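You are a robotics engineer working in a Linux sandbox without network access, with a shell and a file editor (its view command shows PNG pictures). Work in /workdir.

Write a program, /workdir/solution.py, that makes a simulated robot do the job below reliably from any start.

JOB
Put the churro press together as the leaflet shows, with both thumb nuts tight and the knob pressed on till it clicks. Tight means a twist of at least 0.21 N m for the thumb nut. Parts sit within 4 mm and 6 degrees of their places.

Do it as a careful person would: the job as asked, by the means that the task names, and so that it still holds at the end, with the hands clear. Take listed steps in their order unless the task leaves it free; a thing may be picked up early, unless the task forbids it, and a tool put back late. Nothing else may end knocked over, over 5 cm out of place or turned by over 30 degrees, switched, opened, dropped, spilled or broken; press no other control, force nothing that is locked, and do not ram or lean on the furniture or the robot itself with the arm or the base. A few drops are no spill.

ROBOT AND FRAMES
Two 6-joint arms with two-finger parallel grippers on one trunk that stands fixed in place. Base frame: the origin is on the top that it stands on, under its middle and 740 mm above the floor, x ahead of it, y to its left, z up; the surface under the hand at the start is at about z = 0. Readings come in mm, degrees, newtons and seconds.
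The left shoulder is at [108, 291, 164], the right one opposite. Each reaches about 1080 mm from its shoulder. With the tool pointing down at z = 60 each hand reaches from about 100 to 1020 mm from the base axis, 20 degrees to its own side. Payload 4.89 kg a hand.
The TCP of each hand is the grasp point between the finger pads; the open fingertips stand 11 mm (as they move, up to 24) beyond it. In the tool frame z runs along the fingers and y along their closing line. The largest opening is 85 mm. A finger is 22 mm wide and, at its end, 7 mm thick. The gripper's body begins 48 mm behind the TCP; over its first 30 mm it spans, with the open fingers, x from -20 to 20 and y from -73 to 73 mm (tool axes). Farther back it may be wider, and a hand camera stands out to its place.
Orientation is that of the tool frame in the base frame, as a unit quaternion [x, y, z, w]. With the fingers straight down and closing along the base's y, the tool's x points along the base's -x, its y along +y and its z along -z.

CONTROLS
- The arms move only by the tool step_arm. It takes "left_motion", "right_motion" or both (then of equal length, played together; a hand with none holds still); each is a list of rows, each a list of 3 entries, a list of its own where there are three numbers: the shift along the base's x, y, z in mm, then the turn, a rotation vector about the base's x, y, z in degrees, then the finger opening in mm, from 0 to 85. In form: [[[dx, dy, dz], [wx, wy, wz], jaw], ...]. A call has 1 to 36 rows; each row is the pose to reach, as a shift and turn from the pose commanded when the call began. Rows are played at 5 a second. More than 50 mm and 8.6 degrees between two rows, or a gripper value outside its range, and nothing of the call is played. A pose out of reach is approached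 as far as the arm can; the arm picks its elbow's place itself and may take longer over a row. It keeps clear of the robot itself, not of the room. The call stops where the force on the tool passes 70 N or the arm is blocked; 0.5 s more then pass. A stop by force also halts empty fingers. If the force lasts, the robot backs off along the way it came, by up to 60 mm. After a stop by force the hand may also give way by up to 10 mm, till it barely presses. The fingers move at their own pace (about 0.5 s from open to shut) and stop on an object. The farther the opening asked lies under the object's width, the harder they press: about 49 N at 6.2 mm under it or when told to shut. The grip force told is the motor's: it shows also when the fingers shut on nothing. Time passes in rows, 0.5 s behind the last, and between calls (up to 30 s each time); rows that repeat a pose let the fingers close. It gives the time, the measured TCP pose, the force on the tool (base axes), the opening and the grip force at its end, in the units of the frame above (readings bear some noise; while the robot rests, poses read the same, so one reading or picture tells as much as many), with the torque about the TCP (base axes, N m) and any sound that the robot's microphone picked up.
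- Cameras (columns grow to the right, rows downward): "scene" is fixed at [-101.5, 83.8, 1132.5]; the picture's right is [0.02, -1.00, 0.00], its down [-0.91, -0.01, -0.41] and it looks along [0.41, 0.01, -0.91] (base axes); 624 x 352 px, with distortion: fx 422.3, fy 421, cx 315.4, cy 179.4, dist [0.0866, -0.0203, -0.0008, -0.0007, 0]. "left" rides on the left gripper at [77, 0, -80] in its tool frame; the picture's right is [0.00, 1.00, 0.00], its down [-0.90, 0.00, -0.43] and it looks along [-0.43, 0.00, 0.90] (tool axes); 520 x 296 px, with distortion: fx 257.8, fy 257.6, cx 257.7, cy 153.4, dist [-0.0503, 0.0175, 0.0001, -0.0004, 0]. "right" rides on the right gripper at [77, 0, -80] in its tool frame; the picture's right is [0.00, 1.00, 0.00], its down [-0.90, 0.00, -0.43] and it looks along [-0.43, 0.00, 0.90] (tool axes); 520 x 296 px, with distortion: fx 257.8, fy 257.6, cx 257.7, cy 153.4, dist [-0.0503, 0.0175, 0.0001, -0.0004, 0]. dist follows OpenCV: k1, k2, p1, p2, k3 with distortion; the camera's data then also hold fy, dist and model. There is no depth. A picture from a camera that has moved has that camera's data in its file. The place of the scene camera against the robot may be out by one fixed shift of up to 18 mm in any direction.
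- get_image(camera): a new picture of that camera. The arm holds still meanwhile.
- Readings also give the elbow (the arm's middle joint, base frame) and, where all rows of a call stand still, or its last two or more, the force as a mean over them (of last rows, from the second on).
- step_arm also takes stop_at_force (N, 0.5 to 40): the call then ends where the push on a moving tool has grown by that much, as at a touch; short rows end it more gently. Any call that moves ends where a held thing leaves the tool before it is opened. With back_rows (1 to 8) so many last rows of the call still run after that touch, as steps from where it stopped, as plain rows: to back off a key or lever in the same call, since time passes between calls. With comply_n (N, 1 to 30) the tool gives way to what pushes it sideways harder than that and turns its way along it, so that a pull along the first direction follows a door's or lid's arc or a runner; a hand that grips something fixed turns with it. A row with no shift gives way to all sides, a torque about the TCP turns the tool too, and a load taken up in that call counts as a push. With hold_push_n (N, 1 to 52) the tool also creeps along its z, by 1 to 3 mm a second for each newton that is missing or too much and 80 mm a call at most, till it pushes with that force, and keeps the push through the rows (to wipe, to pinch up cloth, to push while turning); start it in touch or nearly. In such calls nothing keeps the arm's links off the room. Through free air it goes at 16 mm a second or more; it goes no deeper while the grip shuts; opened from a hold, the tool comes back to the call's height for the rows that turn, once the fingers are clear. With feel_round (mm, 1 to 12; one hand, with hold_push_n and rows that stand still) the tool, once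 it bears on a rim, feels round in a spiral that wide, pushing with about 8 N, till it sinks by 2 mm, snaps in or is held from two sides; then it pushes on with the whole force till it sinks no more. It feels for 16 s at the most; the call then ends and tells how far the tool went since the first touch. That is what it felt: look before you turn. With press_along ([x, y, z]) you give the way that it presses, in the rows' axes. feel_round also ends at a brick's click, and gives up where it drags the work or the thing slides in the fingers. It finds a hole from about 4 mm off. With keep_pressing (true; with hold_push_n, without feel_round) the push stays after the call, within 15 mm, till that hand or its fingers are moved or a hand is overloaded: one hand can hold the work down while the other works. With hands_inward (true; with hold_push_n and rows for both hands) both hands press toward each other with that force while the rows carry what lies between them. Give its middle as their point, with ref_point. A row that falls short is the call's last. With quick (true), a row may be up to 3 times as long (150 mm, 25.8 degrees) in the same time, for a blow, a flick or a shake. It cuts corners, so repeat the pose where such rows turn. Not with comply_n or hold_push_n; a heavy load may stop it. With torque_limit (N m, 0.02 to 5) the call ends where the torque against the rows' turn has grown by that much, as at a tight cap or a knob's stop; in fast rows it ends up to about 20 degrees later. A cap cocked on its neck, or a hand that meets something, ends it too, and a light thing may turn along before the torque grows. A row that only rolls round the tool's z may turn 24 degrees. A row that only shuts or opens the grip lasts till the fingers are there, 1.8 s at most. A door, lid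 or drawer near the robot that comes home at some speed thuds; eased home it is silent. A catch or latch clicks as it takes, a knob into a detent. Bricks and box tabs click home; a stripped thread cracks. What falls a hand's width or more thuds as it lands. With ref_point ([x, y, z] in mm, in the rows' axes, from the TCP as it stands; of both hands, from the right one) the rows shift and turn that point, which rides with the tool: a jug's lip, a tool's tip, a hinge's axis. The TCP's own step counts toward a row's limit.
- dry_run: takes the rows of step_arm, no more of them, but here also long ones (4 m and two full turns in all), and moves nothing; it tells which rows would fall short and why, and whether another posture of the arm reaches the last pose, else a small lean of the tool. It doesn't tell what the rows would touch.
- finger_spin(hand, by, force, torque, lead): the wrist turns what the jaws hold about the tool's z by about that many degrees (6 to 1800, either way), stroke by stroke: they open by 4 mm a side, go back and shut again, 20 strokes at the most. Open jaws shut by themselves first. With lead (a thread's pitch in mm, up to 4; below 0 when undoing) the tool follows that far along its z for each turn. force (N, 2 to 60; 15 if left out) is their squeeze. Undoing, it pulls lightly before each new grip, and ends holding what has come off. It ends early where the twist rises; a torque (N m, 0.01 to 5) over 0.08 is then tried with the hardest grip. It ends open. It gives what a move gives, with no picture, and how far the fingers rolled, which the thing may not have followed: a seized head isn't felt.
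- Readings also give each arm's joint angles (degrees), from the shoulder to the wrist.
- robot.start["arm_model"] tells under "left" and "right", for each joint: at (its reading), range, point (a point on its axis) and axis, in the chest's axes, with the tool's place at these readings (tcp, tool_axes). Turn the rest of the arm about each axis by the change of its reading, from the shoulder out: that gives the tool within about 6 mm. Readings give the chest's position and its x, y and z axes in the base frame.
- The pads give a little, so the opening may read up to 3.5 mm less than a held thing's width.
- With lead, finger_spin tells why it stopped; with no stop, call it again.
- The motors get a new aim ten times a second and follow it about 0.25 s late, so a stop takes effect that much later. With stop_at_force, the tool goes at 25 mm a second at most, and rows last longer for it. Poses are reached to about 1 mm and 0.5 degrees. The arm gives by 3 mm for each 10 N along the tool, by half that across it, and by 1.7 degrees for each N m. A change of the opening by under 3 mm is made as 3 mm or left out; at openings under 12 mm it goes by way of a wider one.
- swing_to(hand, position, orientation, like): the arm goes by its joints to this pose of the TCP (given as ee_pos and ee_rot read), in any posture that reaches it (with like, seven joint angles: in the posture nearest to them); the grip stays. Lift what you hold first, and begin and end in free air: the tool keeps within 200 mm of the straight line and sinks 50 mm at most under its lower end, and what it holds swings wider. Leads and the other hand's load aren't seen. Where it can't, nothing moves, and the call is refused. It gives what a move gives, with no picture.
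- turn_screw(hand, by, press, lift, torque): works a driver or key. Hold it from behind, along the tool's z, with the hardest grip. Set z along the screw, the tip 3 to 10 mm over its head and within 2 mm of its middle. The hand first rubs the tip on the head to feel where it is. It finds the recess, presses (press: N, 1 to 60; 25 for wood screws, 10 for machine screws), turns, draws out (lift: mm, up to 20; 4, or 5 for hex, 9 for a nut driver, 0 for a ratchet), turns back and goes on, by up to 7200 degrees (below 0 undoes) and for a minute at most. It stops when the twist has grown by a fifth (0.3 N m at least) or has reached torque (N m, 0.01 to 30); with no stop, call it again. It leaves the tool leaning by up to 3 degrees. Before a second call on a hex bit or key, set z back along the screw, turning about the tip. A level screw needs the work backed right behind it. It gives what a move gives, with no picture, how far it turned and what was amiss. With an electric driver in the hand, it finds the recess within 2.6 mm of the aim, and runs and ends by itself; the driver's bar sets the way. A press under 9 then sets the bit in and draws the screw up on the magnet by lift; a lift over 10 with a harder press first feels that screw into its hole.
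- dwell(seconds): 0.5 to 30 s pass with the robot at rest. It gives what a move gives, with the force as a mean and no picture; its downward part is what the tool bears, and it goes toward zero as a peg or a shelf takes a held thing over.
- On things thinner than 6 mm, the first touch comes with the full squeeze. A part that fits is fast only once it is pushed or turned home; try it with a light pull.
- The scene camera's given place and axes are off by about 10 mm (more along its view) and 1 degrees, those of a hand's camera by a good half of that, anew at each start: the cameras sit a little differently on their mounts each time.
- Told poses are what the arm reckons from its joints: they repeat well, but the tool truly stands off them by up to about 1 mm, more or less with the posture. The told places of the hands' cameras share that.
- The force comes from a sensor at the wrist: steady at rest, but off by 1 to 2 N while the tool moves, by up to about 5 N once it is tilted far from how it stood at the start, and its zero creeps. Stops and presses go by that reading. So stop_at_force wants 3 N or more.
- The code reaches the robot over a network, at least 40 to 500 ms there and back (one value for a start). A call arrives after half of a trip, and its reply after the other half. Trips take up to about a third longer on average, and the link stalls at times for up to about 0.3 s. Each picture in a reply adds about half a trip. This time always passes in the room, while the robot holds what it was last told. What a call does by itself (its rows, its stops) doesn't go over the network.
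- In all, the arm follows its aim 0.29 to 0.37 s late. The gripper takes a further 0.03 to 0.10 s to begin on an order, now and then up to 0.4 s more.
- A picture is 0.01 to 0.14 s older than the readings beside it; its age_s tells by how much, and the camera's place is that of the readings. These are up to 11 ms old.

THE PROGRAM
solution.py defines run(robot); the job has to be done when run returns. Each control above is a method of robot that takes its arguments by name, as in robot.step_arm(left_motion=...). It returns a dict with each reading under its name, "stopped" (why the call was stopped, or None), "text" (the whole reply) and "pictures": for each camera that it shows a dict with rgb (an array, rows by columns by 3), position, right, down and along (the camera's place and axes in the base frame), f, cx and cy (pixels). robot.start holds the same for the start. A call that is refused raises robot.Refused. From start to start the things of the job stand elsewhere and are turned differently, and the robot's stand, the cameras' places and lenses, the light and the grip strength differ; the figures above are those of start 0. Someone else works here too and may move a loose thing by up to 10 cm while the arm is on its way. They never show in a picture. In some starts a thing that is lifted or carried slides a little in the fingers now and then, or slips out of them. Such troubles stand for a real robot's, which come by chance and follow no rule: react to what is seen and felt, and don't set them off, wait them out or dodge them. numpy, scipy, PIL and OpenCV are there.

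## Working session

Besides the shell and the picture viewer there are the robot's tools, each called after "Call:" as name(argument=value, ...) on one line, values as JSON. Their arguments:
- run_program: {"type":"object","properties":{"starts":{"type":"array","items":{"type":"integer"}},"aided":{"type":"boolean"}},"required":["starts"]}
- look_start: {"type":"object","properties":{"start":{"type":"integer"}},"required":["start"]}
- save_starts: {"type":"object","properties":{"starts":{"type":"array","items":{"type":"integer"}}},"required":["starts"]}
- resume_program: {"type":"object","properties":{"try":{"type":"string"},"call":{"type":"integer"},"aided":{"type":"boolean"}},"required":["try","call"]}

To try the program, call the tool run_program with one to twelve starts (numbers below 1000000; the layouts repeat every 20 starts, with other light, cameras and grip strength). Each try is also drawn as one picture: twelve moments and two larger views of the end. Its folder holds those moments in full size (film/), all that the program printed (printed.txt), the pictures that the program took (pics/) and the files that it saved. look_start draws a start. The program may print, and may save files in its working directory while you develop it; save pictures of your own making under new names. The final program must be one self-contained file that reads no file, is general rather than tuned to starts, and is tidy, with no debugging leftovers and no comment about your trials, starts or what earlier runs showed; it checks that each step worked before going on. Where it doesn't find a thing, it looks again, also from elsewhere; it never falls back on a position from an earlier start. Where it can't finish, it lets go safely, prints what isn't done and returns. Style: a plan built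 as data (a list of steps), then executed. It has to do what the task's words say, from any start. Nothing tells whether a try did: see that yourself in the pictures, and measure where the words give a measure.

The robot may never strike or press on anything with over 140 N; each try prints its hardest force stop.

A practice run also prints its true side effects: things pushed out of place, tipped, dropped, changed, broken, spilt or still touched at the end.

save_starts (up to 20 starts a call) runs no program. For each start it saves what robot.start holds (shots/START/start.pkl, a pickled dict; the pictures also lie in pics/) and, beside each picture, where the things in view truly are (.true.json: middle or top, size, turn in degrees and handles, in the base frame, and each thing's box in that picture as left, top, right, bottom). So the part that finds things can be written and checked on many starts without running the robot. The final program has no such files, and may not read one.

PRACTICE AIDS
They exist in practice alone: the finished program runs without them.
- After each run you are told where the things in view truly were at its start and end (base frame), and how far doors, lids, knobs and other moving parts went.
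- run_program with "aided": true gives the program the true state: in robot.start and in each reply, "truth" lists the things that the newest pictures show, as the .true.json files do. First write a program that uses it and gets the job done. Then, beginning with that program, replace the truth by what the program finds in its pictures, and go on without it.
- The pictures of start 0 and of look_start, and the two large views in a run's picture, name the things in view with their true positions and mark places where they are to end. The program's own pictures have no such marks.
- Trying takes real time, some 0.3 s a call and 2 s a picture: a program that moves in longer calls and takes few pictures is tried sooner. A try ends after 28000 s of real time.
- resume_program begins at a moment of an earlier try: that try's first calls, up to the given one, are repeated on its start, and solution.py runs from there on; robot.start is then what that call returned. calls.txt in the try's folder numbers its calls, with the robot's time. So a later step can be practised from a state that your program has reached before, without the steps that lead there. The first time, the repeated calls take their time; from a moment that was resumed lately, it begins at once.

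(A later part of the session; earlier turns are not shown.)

```bash
cd /workdir/dev; ls -la . src src_v1; wc -l src/*.py; cat build.py
```

```text
.:
total 872
drwxr-xr-x 6 agent agent   4096 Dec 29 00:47 .
drwxr-xr-x 8 agent agent   4096 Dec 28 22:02 ..
drwxr-xr-x 2 agent agent   4096 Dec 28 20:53 __pycache__
-rw-r--r-- 1 agent agent  74883 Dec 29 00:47 all.py
-rw-r--r-- 1 agent agent   2132 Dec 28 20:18 ba0.py
-rw-r--r-- 1 agent agent    266 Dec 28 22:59 build.py
-rw-r--r-- 1 agent agent    276 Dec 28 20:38 corr0.pkl
-rw-r--r-- 1 agent agent    829 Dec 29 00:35 d10.py
-rw-r--r-- 1 agent agent    942 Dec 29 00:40 d11.py
-rw-r--r-- 1 agent agent    567 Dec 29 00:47 d12.py
-rw-r--r-- 1 agent agent   1124 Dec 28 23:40 d2.py
-rw-r--r-- 1 agent agent    480 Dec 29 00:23 d3.py
-rw-r--r-- 1 agent agent   1631 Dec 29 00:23 d4.py
-rw-r--r-- 1 agent agent    277 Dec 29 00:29 d5.py
-rw-r--r-- 1 agent agent    446 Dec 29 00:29 d6.py
-rw-r--r-- 1 agent agent   1693 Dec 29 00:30 d7.py
-rw-r--r-- 1 agent agent    611 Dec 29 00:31 d8.py
-rw-r--r-- 1 agent agent    664 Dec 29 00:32 d9.py
-rw-r--r-- 1 agent agent   1262 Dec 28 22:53 data.py
-rw-r--r-- 1 agent agent   5693 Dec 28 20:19 dims.py
-rw-r--r-- 1 agent agent   2500 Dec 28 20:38 dims2.py
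-rw-r--r-- 1 agent agent    593 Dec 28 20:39 dims3.py
-rw-r--r-- 1 agent agent   2068 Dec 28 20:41 dims4.py
-rw-r--r-- 1 agent agent   2401 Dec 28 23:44 drop.txt
-rw-r--r-- 1 agent agent   1653 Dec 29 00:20 drops.py
-rw-r--r-- 1 agent agent 559035 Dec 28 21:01 dry.pkl
-rw-r--r-- 1 agent agent   1151 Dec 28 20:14 ex1.py
-rw-r--r-- 1 agent agent   2117 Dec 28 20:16 ex2.py
-rw-r--r-- 1 agent agent   2419 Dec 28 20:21 ex3.py
-rw-r--r-- 1 agent agent   1104 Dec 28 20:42 ex4.py
-rw-r--r-- 1 agent agent   5111 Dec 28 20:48 ex5.py
-rw-r--r-- 1 agent agent   4129 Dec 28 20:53 exlib.py
-rw-r--r-- 1 agent agent    381 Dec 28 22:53 fixdata.py
-rw-r--r-- 1 agent agent   1870 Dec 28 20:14 lib0.py
-rw-r--r-- 1 agent agent   3196 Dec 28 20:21 lib1.py
-rw-r--r-- 1 agent agent   1030 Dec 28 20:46 load.py
-rw-r--r-- 1 agent agent   1799 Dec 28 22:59 m16.py
-rw-r--r-- 1 agent agent    552 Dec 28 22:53 mk_layouts.py
-rw-r--r-- 1 agent agent   3718 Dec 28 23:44 mock.py
-rw-r--r-- 1 agent agent    245 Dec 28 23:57 mockall.sh
-rw-r--r-- 1 agent agent    727 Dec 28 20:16 mont.py
-rw-r--r-- 1 agent agent    737 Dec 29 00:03 prof.py
-rw-r--r-- 1 agent agent    970 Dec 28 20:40 rect.py
-rw-r--r-- 1 agent agent   1024 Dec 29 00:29 shots.py
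-rw-r--r-- 1 agent agent   4254 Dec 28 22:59 spy.txt
drwxr-xr-x 2 agent agent   4096 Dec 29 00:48 src
drwxr-xr-x 2 agent agent   4096 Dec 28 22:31 src_v0
drwxr-xr-x 2 agent agent   4096 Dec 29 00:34 src_v1
-rw-r--r-- 1 agent agent    615 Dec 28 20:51 state0.pkl
-rw-r--r-- 1 agent agent    597 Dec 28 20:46 t1.py
-rw-r--r-- 1 agent agent    961 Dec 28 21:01 t2.py
-rw-r--r-- 1 agent agent    810 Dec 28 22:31 t3.py
-rw-r--r-- 1 agent agent    742 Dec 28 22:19 t4.py
-rw-r--r-- 1 agent agent   1543 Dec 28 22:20 t5.py
-rw-r--r-- 1 agent agent    560 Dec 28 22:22 t6.py
-rw-r--r-- 1 agent agent    525 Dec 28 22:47 t7.py
-rw-r--r-- 1 agent agent   1394 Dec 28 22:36 t8.py
-rw-r--r-- 1 agent agent    572 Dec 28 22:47 t9.py
-rw-r--r-- 1 agent agent    391 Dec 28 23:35 tr.py
-rw-r--r-- 1 agent agent   1038 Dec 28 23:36 w1.py

src:
total 100
drwxr-xr-x 2 agent agent  4096 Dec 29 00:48 .
drwxr-xr-x 6 agent agent  4096 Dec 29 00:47 ..
-rw-r--r-- 1 agent agent 13826 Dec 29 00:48 10_shapes.py
-rw-r--r-- 1 agent agent 12259 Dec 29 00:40 20_vision.py
-rw-r--r-- 1 agent agent  6926 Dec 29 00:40 25_overlay.py
-rw-r--r-- 1 agent agent  9598 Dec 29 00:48 30_arms.py
-rw-r--r-- 1 agent agent  8549 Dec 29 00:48 40_cell.py
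-rw-r--r-- 1 agent agent  9628 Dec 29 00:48 45_scout.py
-rw-r--r-- 1 agent agent 18507 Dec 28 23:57 50_job.py

src_v1:
total 92
drwxr-xr-x 2 agent agent  4096 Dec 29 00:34 .
drwxr-xr-x 6 agent agent  4096 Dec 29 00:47 ..
-rw-r--r-- 1 agent agent 12479 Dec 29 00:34 10_shapes.py
-rw-r--r-- 1 agent agent 12220 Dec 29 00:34 20_vision.py
-rw-r--r-- 1 agent agent  5483 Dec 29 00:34 25_overlay.py
-rw-r--r-- 1 agent agent  9403 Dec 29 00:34 30_arms.py
-rw-r--r-- 1 agent agent 13993 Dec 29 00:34 40_cell.py
-rw-r--r-- 1 agent agent 18507 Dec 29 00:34 50_job.py
  288 src/10_shapes.py
  237 src/20_vision.py
  120 src/25_overlay.py
  197 src/30_arms.py
  155 src/40_cell.py
  174 src/45_scout.py
  378 src/50_job.py
 1549 total
import sys,glob
s=''.join(open(f).read() for f in sorted(glob.glob('/workdir/dev/src/[0-9]*.py')))
if sys.argv[1]=='dev': s+=open('/workdir/dev/spy.txt').read()
compile(s,'solution.py','exec'); open('/workdir/solution.py','w').write(s); print(s.count('\n'),'lines')
```

```bash
cd /workdir/dev; cat src/0*.py src/10_shapes.py
```

```text
"""Assembles the table churro press: nozzle, barrel, plunger, yoke, two thumb nuts and the knob.

The hand cameras find everything by fitting the known outlines of the parts to the edges in their
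pictures. Lengths are in mm, angles in degrees, and poses are 4 x 4 matrices in the base frame.
"""
from contextlib import suppress
from dataclasses import dataclass, field
from functools import cache, partial
from itertools import islice, product

import cv2
import numpy as np
from scipy.optimize import least_squares
from scipy.spatial.distance import cdist
from scipy.spatial.transform import Rotation

inv = np.linalg.inv
norm = np.linalg.norm


class Setback(Exception):
    """A step went wrong in a way that another attempt may mend."""


class GiveUp(Exception):
    """The job cannot safely go on."""


# ---------------------------------------------------------------- geometry

def pose(at=(0, 0, 0), turn=(0, 0, 0)):
    """The pose with this origin and this rotation vector."""
    result = np.eye(4)
    result[:3, :3] = cv2.Rodrigues(np.radians(np.array(turn, float)))[0]
    result[:3, 3] = at
    return result


def upright(x, y, z=0.0, yaw=0.0):
    return pose((x, y, z), (0, 0, yaw))


def moved(frame, points):
    return np.asarray(points, float) @ frame[:3, :3].T + frame[:3, 3]


def unit(vectors):
    return vectors / np.maximum(norm(vectors, axis=-1, keepdims=True), 1e-9)


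def bearing(vector):
    return np.degrees(np.arctan2(vector[1], vector[0]))


def wrapped(angle, period=360):
    return (angle + period / 2) % period - period / 2


def lean_of(frame):
    """The angle between a pose's z axis and the vertical."""
    return np.degrees(np.arccos(np.clip(frame[2, 2], -1, 1)))


def grid(*axes):
    return np.stack(np.meshgrid(*axes, indexing="ij"), -1).reshape(-1, len(axes))


def spread(reach, step):
    return np.arange(-(reach // step), reach // step + 1) * step


# ---------------------------------------------------------------- shapes

@dataclass(eq=False)
class Shape:
    """The edges by which a thing shows in a picture, and the solids that hide what lies behind it."""
    lines: list = field(default_factory=list)   # straight edges: (from, to)
    rims: list = field(default_factory=list)    # level circles: (x, y, radius, z)
    walls: list = field(default_factory=list)   # cylinders seen by their sides: (x, y, radius, z0, z1)
    dome: np.ndarray = None                     # profile of a convex round body: rows of (radius, z)
    boxes: list = field(default_factory=list)   # (low corner, high corner)
    tubes: list = field(default_factory=list)   # (x, y, outer radius, inner radius, z0, z1)
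    balls: np.ndarray = None                    # rows of (x, y, z, radius)

    def outline(self, eye, step):
        """Points and tangents, about a step apart, of the edges that can be seen from the eye."""
        lines, points, tangents = list(self.lines), [], []
        for x, y, radius, z0, z1 in self.walls:
            towards = np.arctan2(eye[1] - y, eye[0] - x)
            aside = np.arccos(min(1.0, radius / np.hypot(eye[0] - x, eye[1] - y)))
            for angle in (towards - aside, towards + aside):
                foot = (x + radius * np.cos(angle), y + radius * np.sin(angle))
                lines.append(((*foot, z0), (*foot, z1)))
        for start, end in lines:
            run = np.subtract(end, start)
            count = int(max(3, norm(run) / step / 1.5))
            points.append(start + np.outer((np.arange(count) + 1) / (count + 1), run))
            tangents.append(np.tile(unit(run), (count, 1)))
        for x, y, radius, z in self.rims:
            cos, sin = self.circle(radius, step)
            points.append(np.c_[x + radius * cos, y + radius * sin, z + 0 * cos])
            tangents.append(np.c_[-sin, cos, 0 * cos])
        if self.dome is not None:
            radius = self.dome[:, 0].max()
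            sight = eye - (0, 0, self.dome[:, 1].mean())
            across = unit(np.cross(sight, (1e-3, 0, 1)))
            cos, sin = self.circle(radius, step)
            normals = (np.outer(cos, across) + np.outer(sin, np.cross(unit(sight), across))
                       + sight * radius / (sight @ sight))
            farthest = self.dome[(np.c_[norm(normals[:, :2], axis=1), normals[:, 2]] @ self.dome.T).argmax(1)]
            points.append(np.c_[unit(normals[:, :2]) * farthest[:, :1], farthest[:, 1]])
            tangents.append(unit(np.cross(normals, sight)))
        points, tangents = np.vstack(points), np.vstack(tangents)
        shown = ~self.hides(points, eye)
        return points[shown], tangents[shown]

    @staticmethod
    def circle(radius, step):
        angles = np.linspace(0, 2 * np.pi, int(max(10, 2 * np.pi * radius / step)), endpoint=False)
        return np.cos(angles), np.sin(angles)

    def hides(self, points, eye, margin=-0.3):
        """Which points lie behind the solids, these being grown by the margin."""
        rays = eye - points
        rays = np.where(abs(rays) < 1e-6, 1e-6, rays)
        hidden = np.zeros(len(points), bool)

        def slab(low, high, axes):
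            a = (np.subtract(low, margin) - points[:, axes]) / rays[:, axes]
            b = (np.add(high, margin) - points[:, axes]) / rays[:, axes]
            return np.minimum(a, b).max(1).clip(0), np.maximum(a, b).min(1).clip(None, 1)

        def disc(x, y, radius):
            offset = points[:, :2] - (x, y)
            a, b = (rays[:, :2] ** 2).sum(1), (offset * rays[:, :2]).sum(1)
            half = np.sqrt((b * b - a * ((offset ** 2).sum(1) - radius ** 2)).clip(0))
            return (-b - half) / a, (-b + half) / a

        for low, high in self.boxes:
            enter, leave = slab(low, high, [0, 1, 2])
            hidden |= enter < leave
        for x, y, outer, inner, z0, z1 in self.tubes:
            (enter, leave), (near, far) = slab([z0], [z1], [2]), disc(x, y, outer + margin)
            enter, leave = np.maximum(enter, near), np.minimum(leave, far)
            near, far = disc(x, y, max(0, inner - margin) if inner else 0)
            hidden |= (enter < leave) & ((enter < near) | (leave > far))
        if self.balls is not None:
            centres = self.balls[:, :3] - eye
            along = (-unit(rays) @ centres.T).clip(0, norm(rays, axis=1)[:, None])
            square = along * (along + 2 * unit(rays) @ centres.T) + (centres ** 2).sum(1)
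            hidden |= (square < (self.balls[:, 3] + margin) ** 2).any(1)
        return hidden

    def gaps(self, points):
        """The distance of each point from the solids, below zero within them."""
        points, beyond = np.asarray(points)[:, None], []
        if self.boxes:
            low, high = np.transpose(self.boxes, (1, 0, 2))
            beyond.append(np.maximum(low - points, points - high))
        if self.tubes:
            x, y, outer, _, z0, z1 = np.transpose(self.tubes)
            beyond.append(np.dstack([np.hypot(points[..., 0] - x, points[..., 1] - y) - outer,
                                     np.maximum(z0 - points[..., 2], points[..., 2] - z1)]))
        return np.hstack([norm(np.maximum(b, 0), axis=2) + np.minimum(b.max(2), 0) for b in beyond]).min(1)


def rectangle(half_x, half_y, z):
    corners = [(half_x, half_y, z), (-half_x, half_y, z), (-half_x, -half_y, z), (half_x, -half_y, z)]
    return list(zip(corners, corners[1:] + corners[:1]))


def knob_profile():
    angles = np.linspace(0, np.pi / 2, 24)
    under = np.c_[16.9 + 2 * np.cos(angles), 17.4 - 2 * np.sin(angles)]
    over = np.c_[18.9 * np.cos(angles) ** 0.8, 25 + 9 * np.sin(angles) ** 0.8]
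    return np.vstack([under, over])


@dataclass(eq=False)
class Kind(Shape):
    """A sort of loose thing; its frame has the origin at its foot and z up as it stands on the table."""
    name: str = ""
    radius: float = 0       # of the footprint
    height: float = 0
    face: tuple = None      # (radius, z) of a circle on which its colour shows
    tint: tuple = None      # bounds of log ratios to the table's colour: green, red to green, blue to green
    width: float = 0        # between the jaws
    grip: float = 0         # the fingertips' height over the foot
    waist: float = 0        # where a slanted hand takes it
    falls: tuple = ()       # the ways in which it may lie after a fall: (tilt, height of its middle)
    round: bool = True

    def hold(self, slant=0.0):
        """The pose of a hand that holds the thing, slanted about the jaws' closing line, in the thing's frame."""
        sin, cos = abs(np.sin(np.radians(slant))), abs(np.cos(np.radians(slant)))
        steep = abs(slant) < 40
        depth = 11 if steep or sin < 0.1 else min(11, (min(self.radius, 15) - 1.5 - 11 * cos) / sin)
        least = 1.5 + depth * cos + 11 * sin        # keeps the corners of the pads off the table
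        pivot = max(self.grip + depth if steep else self.waist, least) if abs(slant) < 90 else self.height - least
        return pose((0, 0, pivot), (0, -slant, 0)) @ pose((0, 0, fingertip(self.width) - depth))

    def middle(self, frame):
        return moved(frame, (0, 0, self.height / 2))

    def extent(self, frame):
        """How far it reaches from its middle along the table."""
        return max(self.radius, self.height / 2 * np.sin(np.radians(lean_of(frame))))

    def hull(self):
        return np.vstack([self.outline(np.array(eye), 12)[0] for eye in ((500, 0, 900), (-500, 0, -900))])

    def rests(self):
        """The poses in which it may rest with its middle over the origin, the most upright one first."""
        return [pose((0, 0, z), (0, tilt, 0) if self.round else (tilt, 0, 0)) @ pose((0, 0, -self.height / 2))
                for tilt, z in ((0, self.height / 2), *self.falls)]

    def alike_all_round(self, frame):
        return self.round and abs(frame[2, 2]) > 0.999

    def yaws(self, rest):
        """The yaws at which to look for it."""
        return [0] if self.alike_all_round(rest) else np.arange(0, 360 if self.round else 180, 260 / self.extent(rest))


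POSTS = (-52, 52)           # along the stand's x
BRASS = ((-0.4, -0.25, -1), (0.7, 0.25, -0.05))

STAND = Shape(
    lines=rectangle(80.1, 58, 3) + rectangle(65.9, 34.8, 68) + rectangle(65.9, 34.8, 58.5),
    rims=[(0, 0, 32, 85.5), (0, 0, 26.1, 85.5), (0, 0, 26.1, 68), (0, 0, 16.6, 68)]
    + [(x, 0, 7.5, 177.8) for x in POSTS],
    walls=[(x, 0, 7.5, 72, 177) for x in POSTS] + [(x, 0, 3.9, 180, 197) for x in POSTS],
    boxes=[((-80, -58, 0), (80, 58, 3)), ((-66, -35, 58.5), (66, 35, 68))],
    tubes=[(0, 0, 32, 26.1, 67, 85.5)] + [(x, 0, 7.5, 0, 0, 177.8) for x in POSTS]
    + [(x, 0, 4, 0, 177, 200) for x in POSTS])
LEAFLET = Shape(
    lines=[((-210, 97, 1), (210, 97, 1))] + [((x, 97, 1), (x, 0, 264)) for x in (-210, 210)],
    boxes=[((-210, -97 + k * 9.6, 0), (210, 97 - k * 9.6, 26.5 * (k + 1))) for k in range(10)])
NOZZLE = Kind(
    name="nozzle", radius=25, height=23, face=(17, 21), tint=BRASS,
    width=50, grip=17, waist=21, falls=((45, 15), (90, 24.8), (180, 11.5)),
    rims=[(0, 0, 25, 23), (0, 0, 25, 15.2), (0, 0, 8.7, 0)], walls=[(0, 0, 10, 0, 12)],
    tubes=[(0, 0, 25, 0, 15.2, 23), (0, 0, 8.7, 0, 0, 16)])
BARREL = Kind(
    name="barrel", radius=25, height=100, face=(12, 90), tint=((-2, -0.25, -0.15), (0.2, 0.25, 0.35)),
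    width=50, grip=66, waist=70, falls=((90, 25.4),),
    rims=[(0, 0, 25.3, 97.5), (0, 0, 22.2, 97.5), (0, 0, 25.3, 0)], walls=[(0, 0, 25.3, 0, 97)],
    tubes=[(0, 0, 25.3, 22.2, 0, 97.5)])
PLUNGER = Kind(
    name="plunger", radius=21, height=165, face=(14, 13), tint=((0, -0.3, 0.05), (1.2, 0.05, 0.4)),
    width=10, grip=115, waist=70, falls=((96, 14),),
    rims=[(0, 0, 21.3, 17), (0, 0, 21.3, 0.5), (0, 0, 4.8, 162.5)], walls=[(0, 0, 4.8, 17, 162)],
    tubes=[(0, 0, 21.3, 0, 0.5, 17), (0, 0, 4.8, 0, 16, 162.5)])
YOKE = Kind(
    name="yoke", radius=68, height=12, face=(11, 9), tint=((-2, 0.25, -0.3), (0.5, 2, 0.3)),
    width=32, grip=2.5, falls=((90, 16),), round=False,
    lines=rectangle(67.7, 15.9, 12) + rectangle(67.7, 15.9, 0),
    rims=[(0, 0, 5.8, 12)] + [(x, 0, 4.6, 12) for x in POSTS], boxes=[((-67.7, -15.9, 0), (67.7, 15.9, 12))])
NUT = Kind(
    name="thumb nut", radius=15, height=15, face=(10, 12), tint=BRASS,
    width=29.6, grip=4, falls=((90, 14.9), (180, 7.3)),
    rims=[(0, 0, 14.85, 14.3), (0, 0, 14.85, 3.5), (0, 0, 4.2, 14.3), (0, 0, 10, 0), (0, 0, 4.2, 0)],
    tubes=[(0, 0, 14.85, 0, 3.5, 14.3), (0, 0, 10, 0, 0, 4)])
KNOB = Kind(
    name="knob", radius=19, height=34, face=(12, 25), tint=((-3, -0.25, -0.05), (-0.3, 0.15, 0.4)),
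    width=38, grip=14, waist=22, falls=((65, 16), (78, 18), (180, 17)),
    rims=[(0, 0, 10.8, 0), (0, 0, 5.5, 0)], walls=[(0, 0, 10.8, 0, 15)], dome=knob_profile(),
    tubes=[(0, 0, 10.8, 0, 0, 32), (0, 0, 18.6, 0, 17.4, 25)])
RING = Kind(
    name="wooden ring", radius=36, height=20, face=(26, 20), tint=((-1, 0.1, -0.3), (0.1, 0.5, 0.1)),
    rims=[(0, 0, 36, 20), (0, 0, 17, 20), (0, 0, 36, 0)], tubes=[(0, 0, 36, 17, 0, 20)])


def fingertip(jaw):
    """How far the fingertips stand beyond the TCP at this opening."""
    return np.sqrt(57.15 ** 2 - (jaw / 2 - 5.2) ** 2) - 32.4


def fingers(jaw):
    """The gripper's fingers in the tool frame."""
    edges = (((11, 1, -1.6), (11, 6.7, -1.6)), ((11, 1.7, -36), (11, 6.7, -36)), ((9, 0.15, 1), (-9, 0.15, 1)),
             ((11, 6.7, -5), (11, 6.7, -33)), ((11, 1.65, -5), (11, 1.65, -33)), ((-11, 0.15, -5), (-11, 0.15, -33)))
    blocks = (((-11, 0.2, -36), (11, 6.7, -1.6)), ((-8, 0.2, -80), (8, 14, -11)), ((-18, -12, -80), (18, 34, -41)))
    shape = Shape()
    for side in (-1, 1):
        shape.lines += list((np.array(edges) + (0, jaw / 2, fingertip(jaw))) * (1, side, 1))
        shape.boxes += list(np.sort((np.array(blocks) + (0, jaw / 2, fingertip(jaw))) * (1, side, 1), axis=1))
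    return shapecat: 'src/0*.py': No such file or directory
```

```bash
cd /workdir/dev; cat src/20_vision.py src/25_overlay.py
```

```text
# ---------------------------------------------------------------- pictures and edge fitting

def camera_mount(depth):
    return pose((77, 0, depth), (0, -25.47, 0)) @ pose(turn=(0, 0, 90))


MOUNTS = {"left": camera_mount(-79.6), "right": camera_mount(-78.2)}


def edge_field(image, blur, where=True):
    """Per pixel, the direction across the edge as a complex number of twice its angle, up to 1 in size."""
    dx, dy = (cv2.Sobel(image, cv2.CV_32F, *order, scale=1 / 8) for order in ((1, 0), (0, 1)))
    add = np.ones((1, 3), np.float32)
    xx, xy, yy = (cv2.GaussianBlur(cv2.transform(each, add), (0, 0), blur) for each in (dx * dx, dx * dy, dy * dy))
    brightness = cv2.blur(cv2.transform(image, add / 3), (9, 9))
    floor = 3 * np.median((xx + yy)[where].ravel()[::7]) + (0.04 * brightness) ** 2
    return (xx - yy + 2j * xy) / (xx + yy + floor + 1e-9)


class View:
    """A picture of a hand camera, with what is known of the moment when it was taken."""

    def __init__(self, picture, hand, jaw, mount_errors, robot_shape):
        self.hand, self.mount_errors = hand, mount_errors
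        self.image = cv2.GaussianBlur(picture["rgb"].astype(np.float32) / 255, (0, 0), 0.6)
        self.size = np.array(self.image.shape[1::-1])
        self.focal = np.array([picture["f"], picture.get("fy", picture["f"])])
        self.centre = np.array([picture["cx"], picture["cy"]])
        self.radial = picture.get("dist", (0, 0))[:2]
        self.told = pose(picture["position"])
        self.told[:3, :3] = np.array([picture["right"], picture["down"], picture["along"]]).T
        self.tool = self.told @ inv(MOUNTS[hand])
        self.jaw = jaw
        self.hand_shape = fingers(jaw)
        self.in_the_way = [(self.hand_shape, self.tool), (robot_shape, np.eye(4))]
        self.fields = {}

    def camera(self, error=None):
        """The camera's true pose, given the error of its mount as a shift and a turn."""
        error = self.mount_errors[self.hand] if error is None else error
        return self.told @ pose(error[:3], error[3:6])

    def distortion(self, flat):
        square = np.minimum((flat ** 2).sum(-1, keepdims=True), 3)
        return 1 + square * (self.radial[0] + square * self.radial[1])

    def pixels(self, points):
        """Projects points given in the camera's frame."""
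        flat = points[..., :2] / np.maximum(points[..., 2:], 1)
        return flat * self.distortion(flat) * self.focal + self.centre

    def on_level(self, pixels, z):
        """Where the rays through these pixels meet the level plane at this height."""
        flat = seen = (pixels - self.centre) / self.focal
        for _ in range(4):
            flat = seen / self.distortion(flat)
        camera = self.camera()
        rays = np.c_[flat, np.ones(len(flat))] @ camera[:3, :3].T
        return camera[:2, 3] + rays[:, :2] * (z - camera[2, 3]) / np.minimum(rays[:, 2:], -1e-3)

    def within(self, pixels):
        return ((pixels > 3) & (pixels < self.size - 4)).all(-1)

    def unhidden(self, points, blockers, margin=1.0):
        """Which points of the base frame are in the picture, and behind none of the (shape, pose) pairs."""
        camera = self.camera()
        shown = self.within(self.pixels(moved(inv(camera), points)))
        for shape, frame in blockers:
            back = inv(frame)
            shown &= ~shape.hides(moved(back, points), moved(back, camera[:3, 3]), margin)
        return shown

    def clear_sight(self, blockers):
        """A picture that is 1 where the table's level is in plain view and 0 elsewhere."""
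        pixels = grid(np.arange(2, self.size[1], 4), np.arange(2, self.size[0], 4))[:, ::-1]
        points = np.c_[self.on_level(pixels, 10), np.full(len(pixels), 10)]
        shown = self.unhidden(points, [*blockers, *self.in_the_way]).reshape(-1, (self.size[0] + 1) // 4)
        return cv2.resize(cv2.erode(shown.astype(np.float32), None), self.size)

    def outline(self, shape, frame, blockers=(), spacing=3.0):
        """The visible edge points and tangents of a shape at a pose, in the shape's frame."""
        eye = moved(inv(frame), self.camera()[:3, 3])
        points, tangents = shape.outline(eye, spacing * norm(eye - (0, 0, 30)) / self.focal[0])
        if shape is not self.hand_shape:
            blockers = [*blockers, *self.in_the_way]
        shown = self.unhidden(moved(frame, points), blockers)
        return points[shown], tangents[shown]

    def trace(self, points, tangents):
        """The pixels and pixel normals of edge points given in the camera's frame."""
        pixels = self.pixels(points)
        return pixels, unit(self.pixels(points + 0.3 * tangents) - pixels)[..., ::-1] * (1, -1)

    @staticmethod
    def sample(image, pixels):
        return cv2.remap(image, pixels.astype(np.float32), None, cv2.INTER_LINEAR)

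    def support(self, points, tangents, blur=0.7):
        """How clearly, up to 1, an edge runs through each point; these are in the camera's frame."""
        pixels, normals = self.trace(points, tangents)
        columns, rows = np.moveaxis(np.rint(pixels).clip(0, self.size - 1).astype(int), -1, 0)
        if blur not in self.fields:
            self.fields[blur] = edge_field(self.image, blur)
        return (self.fields[blur][rows, columns] * (normals @ (1, -1j)) ** 2).real * self.within(pixels)

    def nearest_edges(self, pixels, normals, reach):
        """The offset along each normal of the likeliest edge within reach, and its weight up to 1."""
        steps = spread(reach + 1.5, 0.25)
        across = pixels[:, None] + normals[:, None] * steps[:, None]
        along = (normals[:, ::-1] * (1, -1))[:, None]
        profile = sum(self.sample(self.image, across + k * along) for k in (-1, 0, 1)) / 3
        slope = norm(profile[:, 4:] - profile[:, :-4], axis=2)
        before, here, after, steps = slope[:, :-4], slope[:, 2:-2], slope[:, 4:], steps[4:-4]
        peaks = (here >= slope[:, 1:-3]) & (here > slope[:, 3:-1])
        merit = peaks * here * np.exp(-0.5 * (steps / reach) ** 2)
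        best = np.arange(len(pixels)), merit.argmax(1)
        shift = 0.25 * (before - after)[best] / np.minimum((before - 2 * here + after)[best], -1e-6)
        level = 0.12 * profile.mean((1, 2)) + 0.02
        return steps[best[1]] + shift.clip(-0.25, 0.25), (merit[best] > 0) * (here[best] / level).clip(0, 1) ** 1.5


@dataclass
class Target:
    """A shape to be matched in a view; its pose, and perhaps the mount's error, follow from the unknowns."""
    view: View
    shape: Shape
    place: callable
    blockers: list = field(default_factory=list)
    mount_error: callable = lambda unknowns: None

    def to_camera(self, unknowns):
        return inv(self.view.camera(self.mount_error(unknowns))) @ self.place(unknowns)

    def outline(self, unknowns, spacing=3.0):
        return self.view.outline(self.shape, self.place(unknowns), self.blockers, spacing)


def best_guess(targets, guesses, blur, spacing=5.0):
    """The guess whose outlines lie best on edges; the outlines are those of the middle guess."""
    score = np.zeros(len(guesses))
    for target in targets:
        points, tangents = target.outline(guesses[len(guesses) // 2], spacing)
        for first in range(0, len(guesses) if len(points) else 0, 2000):
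            frames = np.array([target.to_camera(guess) for guess in guesses[first:first + 2000]])
            turns = frames[:, :3, :3].transpose(0, 2, 1)
            score[first:first + 2000] += target.view.support(
                points @ turns + frames[:, None, :3, 3], tangents @ turns, blur).sum(1)
    return guesses[score.argmax()]


def fit_edges(targets, start, doubt, reaches=(3, 2, 1.5), expected=None):
    """Refines the unknowns till the outlines lie on the edges; doubt is how far each may be from the expected."""
    unknowns = np.array(start, float)
    expected = unknowns if expected is None else expected
    for reach in reaches:
        matches = []
        for target in targets:
            points, tangents = target.outline(unknowns)
            if len(points):
                frame = target.to_camera(unknowns)
                pixels, normals = target.view.trace(moved(frame, points), tangents @ frame[:3, :3].T)
                offsets, weights = target.view.nearest_edges(pixels, normals, reach)
                matches.append((target, points, pixels + normals * offsets[:, None], normals, weights))

        def misfit(values):
            residuals = [2 * (values - expected) / doubt]
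            for target, points, edges, normals, weights in matches:
                gap = ((target.view.pixels(moved(target.to_camera(values), points)) - edges) * normals).sum(1)
                residuals.append(weights * np.sign(gap) * np.sqrt(np.log1p((gap / (0.2 * reach)) ** 2)))
            return np.concatenate(residuals)

        unknowns = least_squares(misfit, unknowns, max_nfev=10, xtol=1e-5).x
    return unknowns


def clarity(targets, unknowns):
    """The mean edge support of the outlines, up to 1, and the number of points behind it."""
    found = []
    for target in targets:
        points, tangents = target.outline(unknowns)
        frame = target.to_camera(unknowns)
        found.extend(target.view.support(moved(frame, points), tangents @ frame[:3, :3].T))
    return (np.mean(found) if found else 0.0), len(found)


@dataclass
class Match:
    frame: np.ndarray
    merit: float    # up to 1: how well the pictures bear the pose out
    count: int      # of the edge points in view


def refine(views, shape, frame, doubt, blockers=(), about=None, roughly=False):
    """Fits a shape's pose, which may be off by the doubts along and round the axes of the frame `about`."""
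    about = pose(frame[:3, 3]) if about is None else about
    free, inner = np.eye(6)[np.nonzero(doubt)], inv(about) @ frame

    def place(unknowns):
        return about @ pose(*np.split(unknowns @ free, 2)) @ inner

    targets = [Target(view, shape, place, blockers) for view in views]
    unknowns = best_guess(targets, grid(*(spread(reach, 2.5 if roughly else 1.5) for reach in free @ doubt)), 1.2)
    if not roughly:
        unknowns = fit_edges(targets, unknowns, free @ doubt, (2.5, 2, 1.5), np.zeros(len(free)))
    return Match(place(unknowns), *clarity(targets, unknowns))


def calibrate_roughly(views):
    """Finds the shift of a hand camera on its mount from where the fingers show."""
    errors, hand = views[0].mount_errors, views[0].hand
    targets = [Target(view, view.hand_shape, lambda u, view=view: view.tool, [], lambda u: np.r_[u, 0, 0, 0])
               for view in views]
    shift = best_guess(targets, grid(spread(18, 1.5), spread(18, 1.5), spread(30, 3)), 2.0, spacing=3)
    errors[hand] = np.r_[shift, 0, 0, 0]
    errors[hand] = np.r_[fit_edges(targets, shift, 10.0, (4, 3, 2)), 0, 0, 0]


def calibrate(views, stand, blockers=()):
    """Fits a hand camera's mount error and the stand's pose to views of the stand and of the fingers."""
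    error = views[0].mount_errors[views[0].hand]
    on_fingers = [Target(view, view.hand_shape, lambda u, view=view: view.tool, [], lambda u: u[:6]) for view in views]
    on_stand = [Target(view, STAND, lambda u: upright(*u[6:]), blockers, lambda u: u[:6]) for view in views]
    tcp = inv(MOUNTS[views[0].hand])[:3, 3]
    turns = grid(spread(1.6, 0.4), spread(1.6, 0.4), [0])
    swings = np.c_[np.cross(tcp, np.radians(turns)), turns, np.zeros((len(turns), 4))]
    shifts = grid(*[[0]] * 6, spread(10, 2.5), spread(10, 2.5), [0], [0])
    guesses = np.r_[error, stand[:2, 3], 0, bearing(stand[:, 0])] + (swings[:, None] + shifts).reshape(-1, 10)
    unknowns = best_guess(on_stand, guesses, 1.2, spacing=9)
    unknowns = best_guess(on_stand, unknowns + grid(*[[0]] * 6, spread(2, 1), spread(2, 1), [0], spread(4, 1)), 1.0)
    doubt = np.array([15, 15, 20, 1.5, 1.5, 1.5, 50, 50, 0.5, 20])
    for reaches in ((3, 2.5, 2), (1.5, 1.5)):
        expected = unknowns * (0, 0, 0, 0, 0, 0, 1, 1, 0, 1)
        unknowns = fit_edges(on_fingers + on_stand, unknowns, doubt, reaches, expected)
    (merit, count), (finger_merit, _) = clarity(on_stand, unknowns), clarity(on_fingers, unknowns)
    return unknowns[:6], Match(upright(*unknowns[6:]), min(merit, finger_merit), count)


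class Overlay:
    """Views laid over each other on level planes, on which only the edges at that height agree."""
    CELL, COARSE = 2.0, 8

    def __init__(self, views, blockers, blur):
        self.views, self.blur, self.layers = views, blur, {}
        self.sights = [view.clear_sight(blockers) for view in views]
        axes = [np.arange(*span, self.CELL * self.COARSE) for span in ((-270, 780), (-800, 800))]
        self.nodes = grid(*axes).reshape(len(axes[0]), len(axes[1]), 2)
        self.corner = self.nodes[0, 0] - self.CELL * (self.COARSE - 1) / 2

    def finer(self, values):
        return cv2.resize(values.astype(np.float32), None, fx=self.COARSE, fy=self.COARSE)

    def layer(self, z):
        if z not in self.layers:
            edges, weights = np.zeros_like(self.finer(self.nodes[..., 0]), np.complex64), 0.15
            for view, sight in zip(self.views, self.sights):
                local = moved(inv(view.camera()), np.insert(self.nodes, 2, z, axis=2))
                pixels = self.finer(view.pixels(local).clip(-500, 1000))
                nearness = (view.camera()[2, 3] - z) / norm(local, axis=2)
                weight = view.sample(sight, pixels) * self.finer(nearness ** 2)
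                if (weight > 0.1).sum() > 500:
                    edges += weight * edge_field(view.sample(view.image, pixels), self.blur, weight > 0.1)
                    weights = weights + weight
            self.layers[z] = edges / weights
        return self.layers[z]

    def peaks(self, shape, yaws, count, rest=np.eye(4), apart=20):
        """The likeliest poses of a shape that rests on the table."""
        points, tangents = shape.outline(moved(inv(rest), (1, 1, 5000)), self.CELL / 2)
        points, tangents = moved(rest, points), tangents @ rest[:3, :3].T
        flat = abs(tangents[:, 2]) < 0.5
        points, tangents = points[flat], tangents[flat]
        half, scores = int(norm(points[:, :2], axis=1).max() / self.CELL) + 2, []
        levels = np.round(points[:, 2] / 4) * 4
        for yaw in yaws:
            turn, score = upright(0, 0, 0, yaw), 0
            cells = np.rint(moved(turn, points)[:, :2] / self.CELL).astype(int) + half
            across = (moved(turn, tangents)[:, :2] @ (1, 1j)) ** 2 / len(points)
            for z in np.unique(levels):
                kernel = np.zeros((2 * half + 1, 2 * half + 1), np.complex64)
                np.add.at(kernel, tuple(cells[levels == z].T), across[levels == z])
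                score = score + (cv2.filter2D(self.layer(z).real.copy(), -1, kernel.real.copy(), borderType=0)
                                 - cv2.filter2D(self.layer(z).imag.copy(), -1, kernel.imag.copy(), borderType=0))
            scores.append(score)
        best, turned = np.max(scores, axis=0), np.argmax(scores, axis=0)
        cells = np.argwhere((best == cv2.dilate(best, np.ones((apart + 1, apart + 1)))) & (best > 0.15))
        cells = cells[np.argsort(-best[tuple(cells.T)])[:count]]
        return [upright(*(self.corner + self.CELL * cell), 0, yaws[turned[tuple(cell)]]) @ rest for cell in cells]


def off_colour(views, kind, frame, blockers):
    """How far the colour of a thing at this pose, set against the table round it, lies outside its kind's."""
    circle = np.c_[(*Shape.circle(10, 2.5), np.zeros(25))]
    face = moved(frame, circle * kind.face[0] + (0, 0, kind.face[1]))
    table = circle * (kind.radius + 14 if frame[2, 3] < 50 else 120) + face.mean(0) * (1, 1, 0)
    ratios = []
    for view in views:
        shown = [points[view.unhidden(points, [*blockers, *view.in_the_way])] for points in (face, table)]
        if min(map(len, shown)) > 6:
            inside, outside = (view.sample(view.image, view.pixels(moved(inv(view.camera()), [points])))[0]
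                               for points in shown)
            red, green, blue = np.log((np.median(inside, 0) + 0.02) / (np.median(outside, 0) + 0.02))
            ratios.append((green, red - green, blue - green))
    tint = np.median(ratios, axis=0) if ratios else kind.tint[0]
    return abs(tint - np.clip(tint, *kind.tint)).sum()


def recognise(views, kind, frame, blockers, doubt):
    """Matches a thing that rests at about this pose, by its outline and its colour."""
    turn = 0 if kind.alike_all_round(frame) else 5
    match = refine(views, kind, frame, (doubt, doubt, 0, 0, 0, turn), blockers, pose(kind.middle(frame)))
    match.merit -= 0.6 * off_colour(views, kind, match.frame, blockers)
    return match


def identify(views, kind, place, blockers):
    """Tells how a thing lies whose middle is about at this place."""
    views = [view for view in views if view.unhidden(np.array([place]), view.in_the_way)[0]][-4:] or views[:1]
    matches = []
    for rest in kind.rests():
        rough = [refine(views, kind, upright(*place[:2], 0, yaw) @ rest, (10, 10, 0, 0, 0, 0), blockers, roughly=True)
                 for yaw in kind.yaws(rest)]
        rough.sort(key=lambda match: -match.merit)
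        matches += [recognise(views, kind, match.frame, blockers, 3) for match in rough[:3]]
    chance = 0.47 * max(match.merit for match in matches)       # an edge that shows less counts against a pose
    return max(matches, key=lambda match: (match.merit - chance) * match.count)


def standing(views, overlay, kind, blockers):
    """Matches for a thing that stands upright somewhere on the table."""
    return [recognise(views, kind, frame, blockers, 2.9) for frame in overlay.peaks(kind, kind.yaws(np.eye(4)), 6)]


def lying(views, overlay, kind, blockers):
    """Matches for a thing that rests in any way somewhere on the table."""
    places = []
    for rest in kind.rests():
        for frame in overlay.peaks(kind, kind.yaws(rest), 4, rest):
            if all(norm((kind.middle(frame) - place)[:2]) > 8 for place in places):
                places.append(kind.middle(frame))
    return [identify(views, kind, place, blockers) for place in places]


def find_leaflet(views, overlay, stand):
    """Finds the leaflet by the foot of its front page, then by the side edges that rise from that."""
    sides, blockers, best, found = Shape(lines=LEAFLET.lines[1:]), [(STAND, stand)], 15, None
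    for foot in overlay.peaks(LEAFLET, bearing(stand[:, 0]) + spread(21, 1.5), 20, pose((0, -97, 0)), apart=60):
        for frame in (foot, foot @ upright(0, 194, 0, 180)):
            on_sides, on_all = ([Target(view, shape, lambda u: frame @ upright(u[0], u[1], 0, u[2]), blockers)
                                 for view in views] for shape in (sides, LEAFLET))
            unknowns = best_guess(on_sides, grid(spread(180, 3), [0], spread(1, 1)), 1.5, spacing=9)
            unknowns = fit_edges(on_all, unknowns, np.array([10, 10, 3]), (3, 2))
            score = np.prod(clarity(on_sides, unknowns)) * clarity(on_all, unknowns)[0] ** 2
            if score > best:
                best, found = score, on_all[0].place(unknowns)
    return found
```

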